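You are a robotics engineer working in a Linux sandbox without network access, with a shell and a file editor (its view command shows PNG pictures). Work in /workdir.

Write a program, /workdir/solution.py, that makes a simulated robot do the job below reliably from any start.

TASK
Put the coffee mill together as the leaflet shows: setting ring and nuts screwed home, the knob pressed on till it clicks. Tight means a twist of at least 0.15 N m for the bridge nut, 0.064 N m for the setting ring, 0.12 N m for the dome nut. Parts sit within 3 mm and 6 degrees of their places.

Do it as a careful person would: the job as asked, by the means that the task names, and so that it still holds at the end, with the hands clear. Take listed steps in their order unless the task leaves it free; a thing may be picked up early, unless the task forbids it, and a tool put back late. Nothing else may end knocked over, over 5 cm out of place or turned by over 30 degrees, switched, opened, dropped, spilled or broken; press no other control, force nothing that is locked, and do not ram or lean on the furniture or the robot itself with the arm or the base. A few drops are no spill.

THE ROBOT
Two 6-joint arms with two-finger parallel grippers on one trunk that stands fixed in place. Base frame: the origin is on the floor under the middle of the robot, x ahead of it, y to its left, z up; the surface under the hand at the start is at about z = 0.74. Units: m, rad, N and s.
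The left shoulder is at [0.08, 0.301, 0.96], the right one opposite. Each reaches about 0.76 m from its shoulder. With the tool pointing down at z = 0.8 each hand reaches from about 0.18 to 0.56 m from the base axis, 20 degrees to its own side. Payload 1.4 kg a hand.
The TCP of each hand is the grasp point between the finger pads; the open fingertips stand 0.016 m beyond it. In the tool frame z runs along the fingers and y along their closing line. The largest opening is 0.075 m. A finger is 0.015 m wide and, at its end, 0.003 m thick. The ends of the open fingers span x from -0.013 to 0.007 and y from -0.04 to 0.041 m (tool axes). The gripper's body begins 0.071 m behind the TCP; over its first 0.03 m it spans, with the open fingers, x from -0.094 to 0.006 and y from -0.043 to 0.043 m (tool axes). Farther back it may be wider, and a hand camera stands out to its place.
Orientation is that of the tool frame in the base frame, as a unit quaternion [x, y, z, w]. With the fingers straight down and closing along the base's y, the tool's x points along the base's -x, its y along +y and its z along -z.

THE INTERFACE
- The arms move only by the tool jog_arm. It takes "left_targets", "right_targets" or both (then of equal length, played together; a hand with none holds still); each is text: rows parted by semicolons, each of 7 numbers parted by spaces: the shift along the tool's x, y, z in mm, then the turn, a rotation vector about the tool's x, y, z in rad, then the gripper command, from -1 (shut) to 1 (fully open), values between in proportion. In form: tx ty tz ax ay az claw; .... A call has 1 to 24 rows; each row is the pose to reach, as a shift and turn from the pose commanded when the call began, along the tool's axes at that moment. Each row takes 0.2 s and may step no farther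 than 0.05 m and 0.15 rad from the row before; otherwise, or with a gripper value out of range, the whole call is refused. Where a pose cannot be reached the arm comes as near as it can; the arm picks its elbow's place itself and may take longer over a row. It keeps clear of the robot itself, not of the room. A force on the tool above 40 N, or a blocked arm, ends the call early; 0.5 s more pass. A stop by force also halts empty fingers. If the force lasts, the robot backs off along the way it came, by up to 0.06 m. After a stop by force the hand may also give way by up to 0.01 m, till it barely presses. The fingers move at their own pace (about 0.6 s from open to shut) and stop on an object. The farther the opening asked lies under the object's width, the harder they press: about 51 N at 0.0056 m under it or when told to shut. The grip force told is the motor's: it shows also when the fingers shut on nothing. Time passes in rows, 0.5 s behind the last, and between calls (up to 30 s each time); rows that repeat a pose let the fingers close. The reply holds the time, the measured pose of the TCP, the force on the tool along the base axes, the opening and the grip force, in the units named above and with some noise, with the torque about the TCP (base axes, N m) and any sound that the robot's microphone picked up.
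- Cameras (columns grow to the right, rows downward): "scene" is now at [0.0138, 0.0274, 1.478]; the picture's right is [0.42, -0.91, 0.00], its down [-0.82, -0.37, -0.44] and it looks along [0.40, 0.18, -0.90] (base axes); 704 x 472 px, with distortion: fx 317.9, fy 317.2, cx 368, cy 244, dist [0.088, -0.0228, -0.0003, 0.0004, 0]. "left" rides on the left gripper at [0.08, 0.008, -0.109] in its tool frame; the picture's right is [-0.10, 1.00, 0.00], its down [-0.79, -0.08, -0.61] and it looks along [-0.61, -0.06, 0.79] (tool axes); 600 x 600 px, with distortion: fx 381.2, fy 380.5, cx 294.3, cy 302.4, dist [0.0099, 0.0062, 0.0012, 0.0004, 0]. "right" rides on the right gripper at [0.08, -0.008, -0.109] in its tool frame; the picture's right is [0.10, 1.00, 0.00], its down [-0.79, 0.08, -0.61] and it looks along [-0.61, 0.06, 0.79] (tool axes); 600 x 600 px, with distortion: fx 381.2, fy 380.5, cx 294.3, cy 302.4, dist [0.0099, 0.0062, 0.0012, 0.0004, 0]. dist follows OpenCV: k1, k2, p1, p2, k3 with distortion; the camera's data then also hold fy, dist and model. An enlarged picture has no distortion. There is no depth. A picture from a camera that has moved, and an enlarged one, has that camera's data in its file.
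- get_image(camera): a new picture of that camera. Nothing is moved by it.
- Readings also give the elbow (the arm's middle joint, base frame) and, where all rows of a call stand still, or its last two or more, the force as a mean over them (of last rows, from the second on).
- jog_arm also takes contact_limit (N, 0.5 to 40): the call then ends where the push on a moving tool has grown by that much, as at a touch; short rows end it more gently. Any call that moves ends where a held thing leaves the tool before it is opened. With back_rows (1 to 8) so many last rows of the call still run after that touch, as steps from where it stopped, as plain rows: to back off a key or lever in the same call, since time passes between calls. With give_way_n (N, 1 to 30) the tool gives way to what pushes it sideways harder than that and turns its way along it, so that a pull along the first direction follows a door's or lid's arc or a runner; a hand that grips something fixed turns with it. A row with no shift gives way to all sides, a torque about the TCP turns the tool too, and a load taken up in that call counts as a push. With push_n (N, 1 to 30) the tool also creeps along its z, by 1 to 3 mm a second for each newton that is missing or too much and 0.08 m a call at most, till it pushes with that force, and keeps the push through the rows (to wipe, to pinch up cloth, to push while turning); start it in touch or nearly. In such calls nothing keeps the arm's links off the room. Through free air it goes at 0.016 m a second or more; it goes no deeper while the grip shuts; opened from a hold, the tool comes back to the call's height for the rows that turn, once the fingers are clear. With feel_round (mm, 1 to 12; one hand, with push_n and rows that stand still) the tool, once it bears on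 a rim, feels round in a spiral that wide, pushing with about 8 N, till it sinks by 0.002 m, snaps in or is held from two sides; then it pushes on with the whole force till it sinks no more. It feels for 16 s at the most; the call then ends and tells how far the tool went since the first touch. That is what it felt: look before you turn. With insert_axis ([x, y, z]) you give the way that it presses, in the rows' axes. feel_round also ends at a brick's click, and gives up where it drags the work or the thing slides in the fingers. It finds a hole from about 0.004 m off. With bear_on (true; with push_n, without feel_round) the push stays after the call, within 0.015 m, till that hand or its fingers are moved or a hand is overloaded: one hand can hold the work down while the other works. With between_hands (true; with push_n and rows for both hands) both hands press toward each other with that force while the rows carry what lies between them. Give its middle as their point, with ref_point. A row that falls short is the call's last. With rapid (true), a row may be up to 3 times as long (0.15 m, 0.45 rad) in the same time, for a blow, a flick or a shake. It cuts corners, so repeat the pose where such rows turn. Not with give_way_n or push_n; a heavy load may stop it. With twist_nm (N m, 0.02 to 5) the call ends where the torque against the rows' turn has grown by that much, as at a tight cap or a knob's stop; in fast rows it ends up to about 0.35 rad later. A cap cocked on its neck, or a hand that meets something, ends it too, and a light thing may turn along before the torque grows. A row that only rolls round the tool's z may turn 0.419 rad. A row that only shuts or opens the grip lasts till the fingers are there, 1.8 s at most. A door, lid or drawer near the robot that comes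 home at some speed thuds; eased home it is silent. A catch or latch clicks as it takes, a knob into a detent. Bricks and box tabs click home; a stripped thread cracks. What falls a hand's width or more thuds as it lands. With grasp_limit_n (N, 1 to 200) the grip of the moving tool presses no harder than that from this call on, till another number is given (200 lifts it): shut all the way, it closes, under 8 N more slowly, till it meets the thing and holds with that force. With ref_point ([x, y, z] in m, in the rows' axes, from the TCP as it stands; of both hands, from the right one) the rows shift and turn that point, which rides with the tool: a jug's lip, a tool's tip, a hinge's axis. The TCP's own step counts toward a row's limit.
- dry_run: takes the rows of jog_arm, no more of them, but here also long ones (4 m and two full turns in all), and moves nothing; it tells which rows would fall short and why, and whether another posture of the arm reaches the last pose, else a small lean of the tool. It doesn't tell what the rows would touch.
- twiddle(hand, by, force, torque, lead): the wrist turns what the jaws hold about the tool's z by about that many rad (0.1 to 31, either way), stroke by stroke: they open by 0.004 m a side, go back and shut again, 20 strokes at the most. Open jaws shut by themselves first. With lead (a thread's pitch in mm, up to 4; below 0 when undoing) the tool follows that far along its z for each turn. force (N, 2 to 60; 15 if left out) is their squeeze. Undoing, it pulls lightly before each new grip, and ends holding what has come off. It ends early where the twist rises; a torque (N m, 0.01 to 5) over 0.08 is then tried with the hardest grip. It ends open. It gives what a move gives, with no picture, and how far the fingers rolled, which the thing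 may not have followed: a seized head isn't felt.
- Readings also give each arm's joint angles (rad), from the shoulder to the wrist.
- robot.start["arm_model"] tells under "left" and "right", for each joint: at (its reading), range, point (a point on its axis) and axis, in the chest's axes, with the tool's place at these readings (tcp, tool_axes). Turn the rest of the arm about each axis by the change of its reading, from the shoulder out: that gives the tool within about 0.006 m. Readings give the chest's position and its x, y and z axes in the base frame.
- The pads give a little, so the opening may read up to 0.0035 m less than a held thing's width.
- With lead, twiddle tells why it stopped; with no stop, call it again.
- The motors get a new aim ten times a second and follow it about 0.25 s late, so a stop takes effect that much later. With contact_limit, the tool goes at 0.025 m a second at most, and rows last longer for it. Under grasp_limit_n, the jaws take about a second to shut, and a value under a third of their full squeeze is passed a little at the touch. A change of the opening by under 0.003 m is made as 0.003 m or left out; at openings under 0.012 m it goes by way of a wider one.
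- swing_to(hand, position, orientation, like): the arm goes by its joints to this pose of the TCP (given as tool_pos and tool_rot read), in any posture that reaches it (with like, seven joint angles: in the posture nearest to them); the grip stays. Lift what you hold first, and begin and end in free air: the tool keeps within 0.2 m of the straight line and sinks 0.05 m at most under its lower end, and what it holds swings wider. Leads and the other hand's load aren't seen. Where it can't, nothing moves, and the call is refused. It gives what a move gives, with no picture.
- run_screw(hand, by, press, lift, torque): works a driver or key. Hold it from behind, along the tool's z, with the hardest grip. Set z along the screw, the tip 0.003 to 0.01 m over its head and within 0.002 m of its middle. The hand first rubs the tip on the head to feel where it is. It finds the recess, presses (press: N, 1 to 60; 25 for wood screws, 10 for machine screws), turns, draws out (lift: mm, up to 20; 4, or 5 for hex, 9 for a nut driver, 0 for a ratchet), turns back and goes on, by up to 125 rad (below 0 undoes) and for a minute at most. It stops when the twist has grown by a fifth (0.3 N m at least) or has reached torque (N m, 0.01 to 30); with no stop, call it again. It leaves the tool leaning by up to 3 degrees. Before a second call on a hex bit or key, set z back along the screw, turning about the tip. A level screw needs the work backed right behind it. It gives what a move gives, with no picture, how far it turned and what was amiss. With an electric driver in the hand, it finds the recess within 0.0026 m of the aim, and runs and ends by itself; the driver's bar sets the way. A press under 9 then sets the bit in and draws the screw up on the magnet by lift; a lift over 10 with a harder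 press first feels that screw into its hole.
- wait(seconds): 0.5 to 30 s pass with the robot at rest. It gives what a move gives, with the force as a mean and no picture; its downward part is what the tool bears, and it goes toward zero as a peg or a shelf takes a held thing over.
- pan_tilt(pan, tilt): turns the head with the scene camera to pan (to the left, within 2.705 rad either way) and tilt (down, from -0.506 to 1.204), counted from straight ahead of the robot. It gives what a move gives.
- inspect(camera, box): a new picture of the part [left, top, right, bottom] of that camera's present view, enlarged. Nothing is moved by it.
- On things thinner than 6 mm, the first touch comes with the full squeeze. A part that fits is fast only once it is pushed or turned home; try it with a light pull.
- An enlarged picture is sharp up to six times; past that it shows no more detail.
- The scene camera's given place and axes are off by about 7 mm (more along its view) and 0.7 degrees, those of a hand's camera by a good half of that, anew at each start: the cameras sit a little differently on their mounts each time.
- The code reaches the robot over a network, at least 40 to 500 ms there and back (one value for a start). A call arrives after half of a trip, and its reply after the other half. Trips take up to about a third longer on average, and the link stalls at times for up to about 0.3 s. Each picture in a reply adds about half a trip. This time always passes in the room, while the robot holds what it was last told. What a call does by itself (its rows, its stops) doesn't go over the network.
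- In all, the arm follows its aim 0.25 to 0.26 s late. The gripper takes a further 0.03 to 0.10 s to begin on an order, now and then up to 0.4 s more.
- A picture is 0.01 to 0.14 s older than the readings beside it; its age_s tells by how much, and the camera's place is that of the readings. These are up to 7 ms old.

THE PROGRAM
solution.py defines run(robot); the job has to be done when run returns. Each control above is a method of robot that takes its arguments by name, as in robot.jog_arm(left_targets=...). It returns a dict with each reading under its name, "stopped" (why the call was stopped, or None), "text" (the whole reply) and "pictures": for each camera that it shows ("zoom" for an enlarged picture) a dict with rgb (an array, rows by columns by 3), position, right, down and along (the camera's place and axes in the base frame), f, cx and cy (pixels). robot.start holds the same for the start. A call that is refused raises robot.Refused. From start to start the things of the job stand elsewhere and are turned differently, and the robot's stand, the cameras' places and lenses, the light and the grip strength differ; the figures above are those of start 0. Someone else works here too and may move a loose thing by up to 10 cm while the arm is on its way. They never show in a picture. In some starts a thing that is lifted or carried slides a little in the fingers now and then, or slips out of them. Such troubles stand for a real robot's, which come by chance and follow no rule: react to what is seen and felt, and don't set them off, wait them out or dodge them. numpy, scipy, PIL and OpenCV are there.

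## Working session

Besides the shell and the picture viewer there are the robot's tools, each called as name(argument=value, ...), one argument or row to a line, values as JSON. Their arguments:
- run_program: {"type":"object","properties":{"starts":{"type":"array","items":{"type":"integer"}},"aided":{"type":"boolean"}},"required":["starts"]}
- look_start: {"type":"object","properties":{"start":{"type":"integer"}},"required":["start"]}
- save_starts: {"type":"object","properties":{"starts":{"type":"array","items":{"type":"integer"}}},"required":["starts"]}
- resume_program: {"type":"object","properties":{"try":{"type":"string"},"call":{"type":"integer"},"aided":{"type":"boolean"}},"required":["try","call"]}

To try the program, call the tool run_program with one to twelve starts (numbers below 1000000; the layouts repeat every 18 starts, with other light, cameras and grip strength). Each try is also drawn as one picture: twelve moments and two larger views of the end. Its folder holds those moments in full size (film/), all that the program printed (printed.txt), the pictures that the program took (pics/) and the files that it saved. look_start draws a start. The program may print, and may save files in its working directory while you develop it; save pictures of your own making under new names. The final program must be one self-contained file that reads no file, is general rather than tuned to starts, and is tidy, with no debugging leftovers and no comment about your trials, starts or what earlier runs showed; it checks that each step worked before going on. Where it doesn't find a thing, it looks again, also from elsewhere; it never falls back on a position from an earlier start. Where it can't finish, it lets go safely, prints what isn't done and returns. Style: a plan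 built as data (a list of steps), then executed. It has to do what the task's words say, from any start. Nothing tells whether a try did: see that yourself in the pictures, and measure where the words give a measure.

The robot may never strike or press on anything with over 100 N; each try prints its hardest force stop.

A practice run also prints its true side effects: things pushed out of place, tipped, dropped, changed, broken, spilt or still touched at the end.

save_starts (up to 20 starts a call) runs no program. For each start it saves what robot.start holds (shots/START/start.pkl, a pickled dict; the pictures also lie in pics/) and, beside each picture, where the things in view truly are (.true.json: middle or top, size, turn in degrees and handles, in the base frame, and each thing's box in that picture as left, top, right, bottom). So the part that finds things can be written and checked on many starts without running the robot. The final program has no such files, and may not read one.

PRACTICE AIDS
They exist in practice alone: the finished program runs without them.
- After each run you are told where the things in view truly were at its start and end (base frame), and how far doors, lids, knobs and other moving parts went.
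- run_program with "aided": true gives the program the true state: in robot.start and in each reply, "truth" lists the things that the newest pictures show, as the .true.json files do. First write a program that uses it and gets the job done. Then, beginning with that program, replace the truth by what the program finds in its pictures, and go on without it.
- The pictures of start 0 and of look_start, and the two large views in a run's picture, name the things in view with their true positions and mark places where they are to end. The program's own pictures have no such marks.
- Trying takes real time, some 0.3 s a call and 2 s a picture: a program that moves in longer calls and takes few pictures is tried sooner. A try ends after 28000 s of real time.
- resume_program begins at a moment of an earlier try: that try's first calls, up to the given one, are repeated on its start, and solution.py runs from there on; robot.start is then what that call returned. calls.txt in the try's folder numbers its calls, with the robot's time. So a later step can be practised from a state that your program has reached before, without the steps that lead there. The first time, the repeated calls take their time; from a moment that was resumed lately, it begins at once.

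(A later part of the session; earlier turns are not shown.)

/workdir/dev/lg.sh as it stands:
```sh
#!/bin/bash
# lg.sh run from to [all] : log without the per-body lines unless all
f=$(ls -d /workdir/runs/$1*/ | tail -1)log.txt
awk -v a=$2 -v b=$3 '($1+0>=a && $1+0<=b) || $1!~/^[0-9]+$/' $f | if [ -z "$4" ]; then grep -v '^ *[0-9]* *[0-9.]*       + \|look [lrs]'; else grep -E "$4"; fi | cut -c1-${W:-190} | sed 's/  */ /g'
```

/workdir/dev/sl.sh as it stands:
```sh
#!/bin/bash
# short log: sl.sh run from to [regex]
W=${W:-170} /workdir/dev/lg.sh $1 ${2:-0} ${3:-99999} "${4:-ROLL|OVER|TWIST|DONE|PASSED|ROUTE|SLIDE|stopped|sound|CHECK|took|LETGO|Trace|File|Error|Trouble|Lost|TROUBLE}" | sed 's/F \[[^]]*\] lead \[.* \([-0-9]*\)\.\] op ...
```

```bash
cd /workdir && W=260 dev/sl.sh 020 0 9999 'STEADY|ROLL|OVER|TWIST|DONE|stopped|sound|reach|Trouble|Lost|Error|settle F' | head -90
```

```text
 736 1434.6 STEADY -0.11570195165896824 -1.515701951658968 [ 1.11 0.55 2.41 -1.32 0.08 0.05] lean 82.34662782905374 0.0355 3.8699365429999997
 742 1445.9 OVER [0.53 4.73 0.43] [[(877, -93.0)], [(845, -66.0)], [(804, -109.0)]]
 744 1449.5 TWIST -0.05 Mz -0.02 l6 0 0.0048 58.3
 752 1459.0 OVER [0.51 4.7 0.37] [[(877, -94.0)], [(845, 7.0)], [(804, -109.0)]]
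 754 1462.6 TWIST 0.0 Mz -0.07 l6 -3 0.0048 57.9
 762 1472.2 OVER [0.32 4.71 0.4 ] [[(876, -95.0)], [(845, 97.0)], [(804, -109.0)]]
 764 1475.8 TWIST 0.03 Mz -0.1 l6 -8 0.0048 58.8
 775 1488.7 OVER [0.22 3.58 1.19] [[(876, -96.0)], [(845, -173.0)], [(804, -109.0)]]
 777 1492.2 TWIST 0.01 Mz -0.08 l6 -9 0.0048 58.3
 786 1502.8 OVER [0.4 3.94 1.18] [[(876, -96.0)], [(845, -84.0)], [(804, -109.0)]]
 788 1506.4 TWIST 0.0 Mz -0.07 l6 -9 0.0048 58.2
 796 1515.9 OVER [0.31 3.62 1.14] [[(875, -97.0)], [(845, 6.0)], [(804, -109.0)]]
 798 1519.5 TWIST 0.0 Mz -0.07 l6 -6 0.0048 57.8
 805 1528.0 OVER [0.53 3.41 1.01] [[(875, -99.0)], [(845, 97.0)], [(804, -109.0)]]
 807 1531.7 TWIST 0.0 Mz -0.07 l6 -4 0.0048 58.0
 816 1542.3 OVER [0.57 3.42 0.91] [[(875, -100.0)], [(845, -173.0)], [(804, -109.0)]]
 818 1545.8 TWIST -0.02 Mz -0.05 l6 1 0.0048 57.8
 826 1555.8 OVER [0.62 3.41 0.78] [[(874, -106.0)], [(845, -83.0)], [(804, -109.0)]]
 828 1559.5 TWIST 0.03 Mz -0.1 l6 -2 0.0048 58.7
 835 1568.1 OVER [0.74 3.41 0.71] [[(874, -106.0)], [(846, 7.0)], [(804, -109.0)]]
 837 1571.6 TWIST 0.0 Mz -0.07 l6 -6 0.0048 58.6
 844 1580.0 OVER [0.54 3.42 0.62] [[(874, -106.0)], [(846, 97.0)], [(804, -109.0)]]
 846 1583.6 TWIST -0.01 Mz -0.06 l6 2 0.0048 58.0
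 853 1592.5 OVER [0.44 3.42 0.49] [[(874, -106.0)], [(846, -173.0)], [(804, -109.0)]]
 855 1596.1 TWIST 0.03 Mz -0.1 l6 1 0.0048 58.2
 862 1604.8 OVER [0.58 3.42 0.51] [[(873, -106.0)], [(846, -83.0)], [(804, -109.0)]]
 864 1608.5 TWIST 0.01 Mz -0.08 l6 -0 0.0048 57.7
 875 1620.6 settle False 7 [ 6.3 -3. 1.7 -0.4 -1.9 -0.6] -> [ 2.2 1. 0.5 -0. -0.7 -0.4]
 876 1621.7 OVER [0.65 3.42 0.47] [[(873, -106.0)], [(846, 7.0)], [(804, -109.0)]]
 878 1625.3 TWIST 0.02 Mz -0.09 l6 -7 0.0048 58.2
 885 1633.9 OVER [0.35 3.43 0.45] [[(873, -106.0)], [(846, 97.0)], [(804, -109.0)]]
 887 1637.6 TWIST 0.04 Mz -0.11 l6 -1 0.0048 57.7
 898 1649.8 settle False 7 [ 6.2 -2.7 0.9 -0.6 -1.7 -0.6] -> [ 1.7 0.2 0.2 0.4 -0.8 -0.6]
 899 1651.0 OVER [0.48 3.43 0.52] [[(872, -106.0)], [(845, -172.0)], [(804, -109.0)]]
 901 1654.5 TWIST 0.09 Mz -0.16 l6 -8 0.0048 58.3
 908 1663.1 OVER [0.53 3.43 0.54] [[(872, -106.0)], [(845, -85.0)], [(804, -109.0)]]
 910 1666.6 TWIST 0.16 Mz -0.23 l6 -21 0.005 58.5
 918 1676.3 OVER [0.51 1.55 0.81] [[(872, -34.0)], [(845, -5.0)], [(804, -109.0)]]
 919 1678.0 TWIST 0.03 Mz -0.1 l6 -3 0.0048 58.2
 920 1679.1 TWIST 0.05 Mz -0.12 l6 -12 0.0048 58.1
 921 1680.3 TWIST 0.04 Mz -0.11 l6 -19 0.0048 58.3
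 922 1681.4 TWIST 0.07 Mz -0.14 l6 -18 0.0048 57.9
 923 1682.6 TWIST 0.09 Mz -0.16 l6 -17 0.0048 58.3
 924 1683.8 TWIST 0.03 Mz -0.1 l6 -17 0.0048 57.8
 925 1684.9 TWIST 0.03 Mz -0.1 l6 -11 0.0048 58.0
 926 1686.1 TWIST 0.04 Mz -0.11 l6 -14 0.0048 58.2
 927 1687.2 TWIST 0.05 Mz -0.12 l6 -12 0.0048 58.3
 928 1688.4 TWIST 0.0 Mz -0.07 l6 -5 0.0048 57.6
 929 1689.6 TWIST 0.02 Mz -0.09 l6 -9 0.0048 57.8
 930 1690.7 TWIST 0.0 Mz -0.07 l6 -7 0.0048 58.1
 931 1691.9 TWIST 0.0 Mz -0.07 l6 -2 0.0048 57.3
 932 1693.1 TWIST 0.0 Mz -0.07 l6 -11 0.0048 58.4
 933 1694.3 TWIST 0.02 Mz -0.09 l6 -13 0.0048 58.5
 934 1695.7 TWIST 0.01 Mz -0.08 l6 -5 0.0048 57.8
 935 1696.9 TWIST 0.06 Mz -0.13 l6 -15 0.0048 57.2
 936 1698.0 TWIST 0.08 Mz -0.15 l6 -15 0.0048 57.7
 937 1699.2 TWIST 0.09 Mz -0.16 l6 -14 0.0048 57.7
 938 1700.3 TWIST 0.09 Mz -0.16 l6 -15 0.0048 57.7
 939 1701.5 TWIST 0.05 Mz -0.12 l6 -12 0.0048 58.5
 940 1702.7 TWIST 0.05 Mz -0.12 l6 -10 0.0048 57.9
 941 1703.8 TWIST 0.05 Mz -0.12 l6 -10 0.0048 57.8
 942 1705.0 TWIST 0.04 Mz -0.11 l6 -5 0.0048 58.2
 943 1706.1 TWIST 0.04 Mz -0.11 l6 -9 0.0048 58.1
 944 1707.3 TWIST -0.01 Mz -0.06 l6 -11 0.0048 58.2
 951 1715.5 OVER [0.59 2.39 0.44] [[(872, 28.0)], [(846, 58.0)], [(804, -110.0)]]
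 953 1719.0 TWIST 0.0 Mz -0.07 l6 3 0.0069 58.0
 961 1728.7 OVER [0.78 2.34 0.26] [[(872, 108.0)], [(845, 138.0)], [(804, -110.0)]]
 963 1732.4 TWIST -0.04 Mz -0.03 l6 4 0.0069 57.9
 971 1742.7 OVER [0.86 1.74 0.38] [[(872, 159.0)], [(845, -174.0)], [(804, -110.0)]]
 973 1746.3 TWIST -0.03 Mz -0.04 l6 -1 0.0048 57.8
 980 1754.8 OVER [0.82 1.85 0.32] [[(872, -114.0)], [(845, -84.0)], [(804, -110.0)]]
 982 1758.5 TWIST -0.04 Mz -0.03 l6 1 0.0048 58.1
 990 1768.3 OVER [0.88 1.41 0.24] [[(872, -24.0)], [(845, 5.0)], [(804, -110.0)]]
 992 1771.9 TWIST -0.06 Mz -0.01 l6 2 0.0048 57.9
 999 1780.4 OVER [0.9 1.71 0.39] [[(872, 66.0)], [(845, 96.0)], [(804, -110.0)]]
1001 1784.0 TWIST -0.03 Mz -0.04 l6 4 0.0048 58.4
1010 1794.7 OVER [1.08 1.7 0.59] [[(872, 155.0)], [(845, -175.0)], [(804, -111.0)]]
1012 1798.2 TWIST -0.05 Mz -0.02 l6 -1 0.0048 57.9
1020 1807.9 OVER [1.2 2.06 0.62] [[(872, -113.0)], [(845, -84.0)], [(804, -111.0)]]
1022 1811.4 TWIST -0.04 Mz -0.03 l6 7 0.0048 58.2
1029 1820.1 OVER [1.22 2.42 0.64] [[(872, -24.0)], [(845, 6.0)], [(804, -111.0)]]
1031 1823.7 TWIST 0.0 Mz -0.07 l6 1 0.0048 57.8
1037 1831.4 OVER [1.41 2.64 0.85] [[(872, 69.0)], [(845, 98.0)], [(804, -111.0)]]
1039 1835.0 TWIST -0.02 Mz -0.05 l6 3 0.0048 57.9
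1045 1842.9 OVER [1.44 2.38 0.82] [[(872, 159.0)], [(845, -172.0)], [(804, -111.0)]]
1047 1846.6 TWIST -0.06 Mz -0.01 l6 6 0.0048 58.1
1058 1858.9 settle False 7 [ 7.3 -1.6 1. -0.3 -1.5 -0.8] -> [ 1.3 1.3 0.2 0.2 -0.4 -0.4]
1059 1860.0 OVER [1.49 2.51 0.5 ] [[(872, -111.0)], [(845, -82.0)], [(804, -111.0)]]
1061 1863.6 TWIST -0.03 Mz -0.04 l6 1 0.0048 57.7
1069 1873.0 OVER [1.45 2.16 0.58] [[(872, -23.0)], [(845, 6.0)], [(804, -111.0)]]
```

```bash
cd /workdir; wc -l src/*.py dev/*.py
```

```text
     8 src/00_head.py
    79 src/10_geometry.py
    99 src/20_mesh.py
   164 src/30_view.py
    80 src/35_kinematics.py
    82 src/40_shapes.py
    48 src/42_hand.py
    11 src/45_rest.py
    89 src/50_belief.py
   119 src/55_match.py
    85 src/60_arm.py
   115 src/62_world.py
   187 src/65_rig.py
    94 src/70_eyes.py
   113 src/75_holds.py
    89 src/77_route.py
   125 src/80_hands.py
   106 src/85_mill.py
   163 src/87_screw.py
   123 dev/ba.py
    79 dev/base0.py
     4 dev/build.py
     3 dev/common.py
    54 dev/dims.py
    13 dev/exp1.py
     9 dev/exp10.py
    55 dev/exp2.py
    23 dev/exp3.py
    36 dev/exp4.py
    65 dev/exp5.py
    25 dev/exp6.py
    35 dev/exp7.py
    14 dev/exp7a.py
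    25 dev/exp8.py
    27 dev/exp9.py
    69 dev/fingerfit.py
    13 dev/fr.py
   137 dev/hooks.py
    15 dev/lay.py
    12 dev/lay2.py
     8 dev/leadcmp.py
    11 dev/mont.py
     9 dev/overlay0.py
    42 dev/shapes_par.py
    16 dev/surv.py
    11 dev/tq.py
  2789 total
```

```bash
cd /workdir; cat src/00_head.py src/10_geometry.py src/20_mesh.py src/30_view.py src/35_kinematics.py
```

```text
import copy
import dataclasses
import itertools

import cv2
import numpy as np
from scipy.spatial import cKDTree
from scipy.spatial.transform import Rotation
# ---------------------------------------------------------------- rigid motions

MM = 0.001
UP = np.array([0.0, 0.0, 1.0])


def unit(v):
    v = np.asarray(v, float)
    return v / (np.linalg.norm(v, axis=-1, keepdims=True) + 1e-12)


def norm(v):
    return float(np.linalg.norm(v))


def skew(v):
    return np.array([[0, -v[2], v[1]], [v[2], 0, -v[0]], [-v[1], v[0], 0]])


def rot(v):
    return cv2.Rodrigues(np.array(v, float))[0]


def rotvec(R):
    return Rotation.from_matrix(R).as_rotvec()


def pose(R=None, p=(0, 0, 0)):
    T = np.eye(4)
    if R is not None:
        T[:3, :3] = R
    T[:3, 3] = p
    return T


def shift(x=0.0, y=0.0, z=0.0):
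    return pose(None, (x, y, z))


def turn(x=0.0, y=0.0, z=0.0):
    return pose(rot((x, y, z)))


def inv(T):
    return pose(T[:3, :3].T, -T[:3, :3].T @ T[:3, 3])


def apply(T, points):
    return np.asarray(points) @ T[:3, :3].T + T[:3, 3]


def nudged(T, d):
    """T shifted by d[:3] and turned about its own origin by d[3:], both in its parent's axes."""
    return pose(rot(d[3:]) @ T[:3, :3], T[:3, 3] + d[:3])


def gap(A, B):
    """The nudge that takes pose A to pose B."""
    return np.r_[B[:3, 3] - A[:3, 3], rotvec(B[:3, :3] @ A[:3, :3].T)]


def swing(a, b):
    """The least rotation that takes direction a to direction b."""
    axis = np.cross(a, b)
    if norm(axis) < 1e-9:
        axis = np.cross(a, (0.6, 0.8, 0.0)) * 1e-9
    return rot(axis / (norm(axis) + 1e-30) * np.arctan2(norm(axis), np.dot(a, b)))


def angle(a, b):
    return float(np.arccos(np.clip(np.dot(unit(a), unit(b)), -1, 1)))


def yaw_of(T):
    return float(np.arctan2(T[1, 0], T[0, 0]))


def wrap(a, period=2 * np.pi):
    return (a + period / 2) % period - period / 2
# ---------------------------------------------------------------- shapes

def circle(r, n=28, at=(0, 0)):
    a = (np.arange(n) + 0.5) * 2 * np.pi / n
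    return np.c_[np.cos(a), np.sin(a)] * r * (1 + (np.pi / n) ** 2 / 3) + at


def rounded(width, depth, r=0.0, n=4):
    """Outline of a rectangle with round corners."""
    a = np.linspace(0, np.pi / 2, n) if r else np.zeros(1)
    corners = ((1, 1), (-1, 1), (-1, -1), (1, -1))
    return np.vstack([np.c_[np.cos(a + k * np.pi / 2), np.sin(a + k * np.pi / 2)] * r
                      + (x * (width / 2 - r), y * (depth / 2 - r)) for k, (x, y) in enumerate(corners)])


def level(outline, z):
    return np.c_[outline, np.full(len(outline), float(z))]


def lathe(profile, n=28, at=(0, 0)):
    """Rings of a turned piece. The profile lists (radius, height), outward and up."""
    return np.array([level(circle(r, n, at), z) for r, z in profile])


def tube(bore, radius, height, bevel=0.0):
    """A ring whose outer edges are bevelled."""
    wall = [(radius - bevel, 0), (radius, bevel), (radius, height - bevel), (radius - bevel, height)]
    return lathe([(bore, 0), *(wall if bevel else wall[1:3]), (bore, height), (bore, 0)])


def capped(*rings):
    ends = [np.tile(ring.mean(0), (len(ring), 1)) for ring in (rings[0], rings[-1])]
    return np.array([ends[0], *rings, ends[1]])


def slab(outline, z0, z1):
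    return capped(level(outline, z0), level(outline, z1))


def block(x0, x1, y0, y1, z0, z1):
    return slab(np.array([(x1, y1), (x0, y1), (x0, y0), (x1, y0)], float), z0, z1)


class Shape:
    """A surface made of pieces (material, rings in mm), with the edges that can show in a picture.

    Marks are closed lines drawn on upward faces, such as the rims of holes. A turned shape is alike all round z."""

    CREASE = np.cos(np.radians(33))

    def __init__(self, pieces, marks=(), turned=False):
        self.turned = turned
        quads, paint, ends, sides = [], [], [], []
        for material, rings in pieces:
            a = rings * MM
            b = np.roll(a, -1, 1)
            face = unit(np.cross(b[1:] - a[:-1], a[1:] - b[:-1]))
            closed = np.allclose(a[0], a[-1])
            below = np.concatenate([face[-1:] if closed else face[:1], face[:-1]])
            quads.append(np.stack([a[:-1], b[:-1], b[1:], a[1:]], 2).reshape(-1, 4, 3))
            paint += [material] * len(quads[-1])
            ends += [np.stack([a[:-1], b[:-1]], 2), np.stack([a[:-1], a[1:]], 2)]
            sides += [np.stack([below, face], 2), np.stack([np.roll(face, 1, 1), face], 2)]
        ends = np.concatenate([e.reshape(-1, 2, 3) for e in ends])
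        sides = np.concatenate([s.reshape(-1, 2, 3) for s in sides])
        bend = (sides[:, 0] * sides[:, 1]).sum(1)
        crease = bend < self.CREASE
        keep = (bend < 0.9999) & (np.linalg.norm(ends[:, 0] - ends[:, 1], axis=1) > 1e-6)
        self.ends, self.sides, self.crease = ends[keep], sides[keep], crease[keep]
        for line in marks:
            self.ends = np.concatenate([self.ends, np.stack([line, np.roll(line, -1, 0)], 1) * MM])
            self.sides = np.concatenate([self.sides, np.tile(UP, (len(line), 2, 1))])
            self.crease = np.r_[self.crease, np.ones(len(line), bool)]
        quads = np.concatenate(quads)
        tris = np.concatenate([quads[:, :3], quads[:, [0, 2, 3]]])
        cross = np.cross(tris[:, 1] - tris[:, 0], tris[:, 2] - tris[:, 0])
        area = np.linalg.norm(cross, axis=1) / 2
        real = area > 1e-12
        self.tris, self.normals, self.area = tris[real], unit(cross[real]), area[real]
        self.paint = np.array(paint * 2)[real]
        self.corners = np.unique(self.tris.reshape(-1, 3).round(6), axis=0)
        self.low, self.high = self.corners.min(0), self.corners.max(0)
        self.centre = (self.low + self.high) / 2
        self.radius = np.linalg.norm(self.corners - self.centre, axis=1).max()
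        self.grain = float(np.clip(np.sqrt(self.area.sum()) / 60, 0.6 * MM, 2.2 * MM))
        self.skin = self.scatter(400)

    def scatter(self, count):
        """Points spread evenly over the surface, and the triangle that each lies on."""
        rng = np.random.default_rng(0)
        which = np.searchsorted(np.cumsum(self.area), (np.arange(count) + 0.5) / count * self.area.sum())
        weights = rng.dirichlet((1, 1, 1), count)
        return (self.tris[which] * weights[:, :, None]).sum(1), which

    def cloud(self):
        """Points close enough together to stand for the shape as an obstacle."""
        lines = [np.linspace(a, b, int(norm(b - a) / 0.002) + 2) for a, b in self.ends[self.crease]]
        points = np.vstack([*lines, self.scatter(min(5000, int(self.area.sum() / 0.002 ** 2)))[0]])
        return points[np.unique(np.rint(points / 0.002), axis=0, return_index=True)[1]]
# ---------------------------------------------------------------- pictures

class View:
    """A picture without distortion. T is where its camera is thought to be."""

    def __init__(self, picture):
        rgb = picture['rgb']
        self.f, self.c = float(picture['f']), np.array([picture['cx'], picture['cy']]) - 0.5
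        if 'dist' in picture:
            given = np.array([[self.f, 0, self.c[0]], [0, picture['fy'], self.c[1]], [0, 0, 1]])
            square = np.array([[self.f, 0, self.c[0]], [0, self.f, self.c[1]], [0, 0, 1]])
            maps = cv2.initUndistortRectifyMap(given, np.array(picture['dist'], float), None, square,
                                               rgb.shape[1::-1], cv2.CV_32FC1)
            rgb = cv2.remap(rgb, *maps, cv2.INTER_CUBIC, borderMode=cv2.BORDER_REPLICATE)
        self.rgb = rgb
        self.size = np.array(rgb.shape[1::-1])
        self.told = camera_pose(picture)
        self.T = self.told
        self.tone = np.log(cv2.GaussianBlur(rgb.astype(np.float32), (0, 0), 0.7) + 25)

    def pixels(self, points):
        """Where points given in the camera's frame show."""
        return points[..., :2] / np.maximum(points[..., 2:], 0.005) * self.f + self.c

    def project(self, points):
        return self.pixels(apply(inv(self.T), points))

    def rays(self, pixels):
        flat = (np.asarray(pixels, float) - self.c) / self.f
        return np.concatenate([flat, np.ones(flat.shape[:-1] + (1,))], -1) @ self.T[:3, :3].T

    def on_level(self, pixels, z):
        rays = self.rays(pixels)
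        return self.T[:3, 3] + rays * (z - self.T[2, 3]) / np.minimum(rays[..., 2:], -1e-3)

    def within(self, pixels, margin=3):
        return ((pixels > margin) & (pixels < self.size - 1 - margin)).all(-1)

    def contrast(self, pixels, normals, reach):
        """How sharply the colour changes along each normal, from -reach to reach pixels."""
        steps = np.arange(-reach - 1, reach + 2)[None, :, None] * normals[:, None]
        along = np.c_[-normals[:, 1], normals[:, 0]]
        line = sum(cv2.remap(self.tone, (pixels + k * along)[:, None].astype(np.float32) + steps.astype(np.float32),
                             None, cv2.INTER_LINEAR, borderMode=cv2.BORDER_REPLICATE) for k in (-1.5, 0, 1.5)) / 3
        return colour_change(line[:, 2:] - line[:, :-2])


def camera_pose(picture):
    axes = np.array([picture['right'], picture['down'], picture['along']], float).T
    return pose(Rotation.from_matrix(axes).as_matrix(), picture['position'])


def colour_change(step):
    """Size of a step in tone. A change of hue counts for more than one of brightness, which shadows also make."""
    grey = step.mean(-1, keepdims=True)
    return np.sqrt(grey[..., 0] ** 2 + 2 * ((step - grey) ** 2).sum(-1))


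def hidden(points, solids, slack=0.0008):
    """Which points lie behind any of the solids (shape, pose), all in the camera's frame."""
    depth = np.linalg.norm(points, axis=1)
    rays = points / depth[:, None]
    out = np.zeros(len(points), bool)
    for shape, T in solids:
        centre = apply(T, shape.centre)
        ahead = rays @ centre
        near = np.flatnonzero(~out & (centre @ centre - ahead ** 2 < shape.radius ** 2)
                              & (depth > ahead - shape.radius))
        if not len(near):
            continue
        eye = -T[:3, :3].T @ T[:3, 3]
        plane = ((shape.tris[:, 0] - eye) * shape.normals).sum(1)
        front = plane < 0
        a, b, c = (shape.tris[front] - eye).transpose(1, 0, 2)
        d = (rays[near] @ T[:3, :3]).astype(np.float32)
        inside = np.ones((len(near), len(a)), bool)
        for u, v in ((a, b), (b, c), (c, a)):
            inside &= d @ unit(np.cross(u, v)).T.astype(np.float32) <= 1e-7
        i, j = np.nonzero(inside)
        meet = plane[front][j] / np.minimum((d[i] * shape.normals[front][j]).sum(1), -1e-9)
        out[near[i[meet < depth[near[i]] - slack]]] = True
    return out


def outline(view, shape, T, others=(), count=200):
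    """Points on the visible edges of a shape at T (camera's frame), in the shape's own frame.

    Returns the points, the edge each is on, and whether it lies on a silhouette."""
    eye = -T[:3, :3].T @ T[:3, 3]
    facing = np.einsum('ijk,ik->ij', shape.sides, eye - shape.ends[:, 0]) > 0
    rim = facing[:, 0] != facing[:, 1]
    edges = np.flatnonzero(rim | shape.crease & facing[:, 0])
    ends = apply(T, shape.ends[edges])
    edges, ends = edges[ends[:, :, 2].max(1) > 0.02], ends[ends[:, :, 2].max(1) > 0.02]
    seen = np.clip(view.pixels(ends), -view.size, 2 * view.size)
    length = np.linalg.norm(seen[:, 1] - seen[:, 0], axis=1)
    total = np.cumsum(length)
    if not len(edges) or total[-1] < 8:
        return np.zeros((0, 3)), np.zeros(0, int), np.zeros(0, bool)
    marks = np.arange(1.0, total[-1], max(2.0, total[-1] / (count * 8)))
    k = np.searchsorted(total, marks)
    part = ((total[k] - marks) / length[k])[:, None]
    edges = edges[k]
    points = shape.ends[edges, 0] * part + shape.ends[edges, 1] * (1 - part)
    there = apply(T, points)
    keep = np.flatnonzero((there[:, 2] > 0.02) & view.within(view.pixels(there)))
    if len(keep) > 1.5 * count:
        keep = keep[np.linspace(0, len(keep) - 1, int(1.5 * count)).astype(int)]
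    keep = keep[~hidden(there[keep], [(shape, T), *others])]
    return points[keep], edges[keep], rim[edges[keep]]


def edge_normals(view, shape, T, points, edges):
    way = unit(shape.ends[edges, 1] - shape.ends[edges, 0])
    along = unit(view.pixels(apply(T, points + way * 1e-4)) - view.pixels(apply(T, points)))
    return np.c_[-along[:, 1], along[:, 0]]


def peaks(contrast, count=4):
    """Offsets and strengths of the sharpest edges in each row of a contrast table."""
    left, middle, right = contrast[:, :-2], contrast[:, 1:-1], contrast[:, 2:]
    strength = np.where((middle > left) & (middle >= right), middle, 0)
    best = np.argsort(-strength, 1)[:, :count]
    left, middle, right, strength = (np.take_along_axis(v, best, 1) for v in (left, middle, right, strength))
    offset = best + 1 - (contrast.shape[1] - 1) / 2 + 0.5 * (left - right) / np.minimum(left - 2 * middle + right, -1e-6)
    return np.where(strength > 0, offset, 1e3), strength ** 2 / (strength ** 2 + 0.07 ** 2)


class EdgeMap:
    """Edge strength in a part of a picture by direction, tolerant to a pixel or two, for sliding outlines over it."""

    WAYS = 8

    def __init__(self, view, low, high, scale):
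        margin = 10 / scale
        self.corner = np.clip(low - margin, 0, view.size - 2 * margin).astype(int)
        far = np.clip(high + margin, self.corner + 2 * margin, view.size).astype(int)
        self.scale = scale
        tone = cv2.resize(view.tone[self.corner[1]:far[1], self.corner[0]:far[0]], None, fx=scale, fy=scale,
                          interpolation=cv2.INTER_AREA)
        mix = np.vstack([np.full(3, 1 / 3), np.sqrt(2) * (np.eye(3) - 1 / 3)]).astype(np.float32)
        gx, gy = (cv2.transform(cv2.Sobel(tone, cv2.CV_32F, *d, scale=0.25), mix) for d in ((1, 0), (0, 1)))
        xx, xy, yy = (np.einsum('ijk,ijk->ij', a, b) for a, b in ((gx, gx), (gx, gy), (gy, gy)))
        whole = xx + yy + 1e-9
        power = whole / (whole + 0.07 ** 2)
        self.maps = []
        for a in np.arange(self.WAYS) * np.pi / self.WAYS:
            c, s = float(np.cos(a)), float(np.sin(a))
            share = (c * c * xx + 2 * c * s * xy + s * s * yy) / whole
            share *= share
            strength = cv2.GaussianBlur(cv2.dilate(power * share * share, np.ones((3, 3), np.uint8)), (0, 0), 1.2)
            self.maps.append(strength - 0.6 * cv2.blur(strength, (15, 15)))

    def slide(self, pixels, normals, reach):
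        """Mean edge strength under an outline for each shift of up to reach (x, y) of this map's pixels."""
        height, width = self.maps[0].shape
        rx, ry = reach
        total = np.zeros((2 * ry + 1, 2 * rx + 1), np.float32)
        ways = np.rint(np.arctan2(normals[:, 1], normals[:, 0]) / np.pi * self.WAYS).astype(int) % self.WAYS
        for (x, y), way in zip(np.rint((pixels - self.corner + 0.5) * self.scale - 0.5).astype(int).tolist(), ways.tolist()):
            x0, x1, y0, y1 = max(x - rx, 0), min(x + rx + 1, width), max(y - ry, 0), min(y + ry + 1, height)
            if x0 < x1 and y0 < y1:
                total[y0 - y + ry:y1 - y + ry, x0 - x + rx:x1 - x + rx] += self.maps[way][y0:y1, x0:x1]
        return total / max(len(pixels), 1)
# ---------------------------------------------------------------- the arm's geometry

SIDES = {'left': -1.0, 'right': 1.0}
UPPER_ARM, FOREARM, WRIST = 0.264, np.array([-0.06, 0.245]), 0.074
TCP = np.array([0.044, 0.0, 0.1663])
LIMITS = np.array([(-1.9, 1.9), (-0.7, 2.05), (0.45, 2.8), (-1.535, 1.535), (-1.535, 1.535), (-2.059, 2.059)])


def foot(hand):
    return np.array([0.06, -0.3 * SIDES[hand], 0.96])


def about(axis, angles):
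    """Rotations about x, y or z (0, 1, 2) by each of the angles."""
    i, j = (axis + 1) % 3, (axis + 2) % 3
    R = np.zeros(np.shape(angles) + (3, 3))
    R[..., axis, axis] = 1
    R[..., i, i] = R[..., j, j] = np.cos(angles)
    R[..., j, i] = np.sin(angles)
    R[..., i, j] = -R[..., j, i]
    return R


def skeleton(hand, q):
    """The tool's pose, and a point on each joint's axis with the axis itself."""
    links = ((0, 0, 0), (0.02, 0, 0), (0, 0, UPPER_ARM), (FOREARM[0], 0, FOREARM[1]), (0, 0, WRIST), (0, 0, 0))
    R, p, points, axes = np.eye(3), foot(hand), [], []
    for link, axis, value in zip(links, (2, 1, 1, 1, 0, 2), q):
        p = p + R @ link
        R = R @ about(axis, value)
        points.append(p)
        axes.append(R[:, axis])
    return pose(R, p + R @ TCP), np.array(points), np.array(axes)


def forward(hand, q):
    return skeleton(hand, q)[0]


def jacobian(hand, q):
    T, points, axes = skeleton(hand, q)
    return np.vstack([np.cross(axes, T[:3, 3] - points).T, axes.T])


def inverse(hand, T):
    """Joint angles, elbow up, for one tool pose or many. Out of reach the arm is stretched past its limit."""
    R = T[..., :3, :3]
    wrist = T[..., :3, 3] - R @ TCP - foot(hand)
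    yaw = np.arctan2(wrist[..., 1], wrist[..., 0])
    R = about(2, -yaw) @ R
    pitch = np.arctan2(R[..., 0, 2], R[..., 2, 2]) % (2 * np.pi)
    out = np.hypot(wrist[..., 0], wrist[..., 1]) - 0.02 - WRIST * np.sin(pitch)
    up = wrist[..., 2] - WRIST * np.cos(pitch)
    fore = norm(FOREARM)
    bend = np.arccos(np.clip((out ** 2 + up ** 2 - UPPER_ARM ** 2 - fore ** 2) / (2 * UPPER_ARM * fore), -1, 1))
    shoulder = np.arctan2(out, up) - np.arctan2(fore * np.sin(bend), UPPER_ARM + fore * np.cos(bend))
    elbow = bend - np.arctan2(*FOREARM)
    return np.stack([yaw, shoulder, elbow, pitch - shoulder - elbow, -np.arcsin(np.clip(R[..., 1, 2], -1, 1)),
                     np.arctan2(R[..., 1, 0], R[..., 1, 1])], -1)


def leeway(q):
    """How far the joints are from their limits."""
    return np.minimum(q - LIMITS[:, 0], LIMITS[:, 1] - q).min(-1)


def joint_angles(hand, readings):
    """The joints' readings, counted alike for both arms."""
    yaw, shoulder, _, elbow, pitch, sway, roll = readings
    side = SIDES[hand]
    return np.array([side * yaw, shoulder, elbow, pitch, side * (sway - np.pi / 2), side * roll])


def weight_torques(hand, q):
    """What the links' weight does to each joint (N m)."""
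    T, points, axes = skeleton(hand, q)
    centres = np.array([points[0], points[1:3].mean(0), points[2:4].mean(0), points[4], points[5],
                        apply(T, (-0.035, 0, -0.09))])
    weights = -9.81 * np.array([0, 1.47, 0.98, 0.47, 0.4, 0.8])[:, None] * UP
    return np.array([axes[j] @ np.cross(centres[j:] - points[j], weights[j:]).sum(0) for j in range(6)])
```

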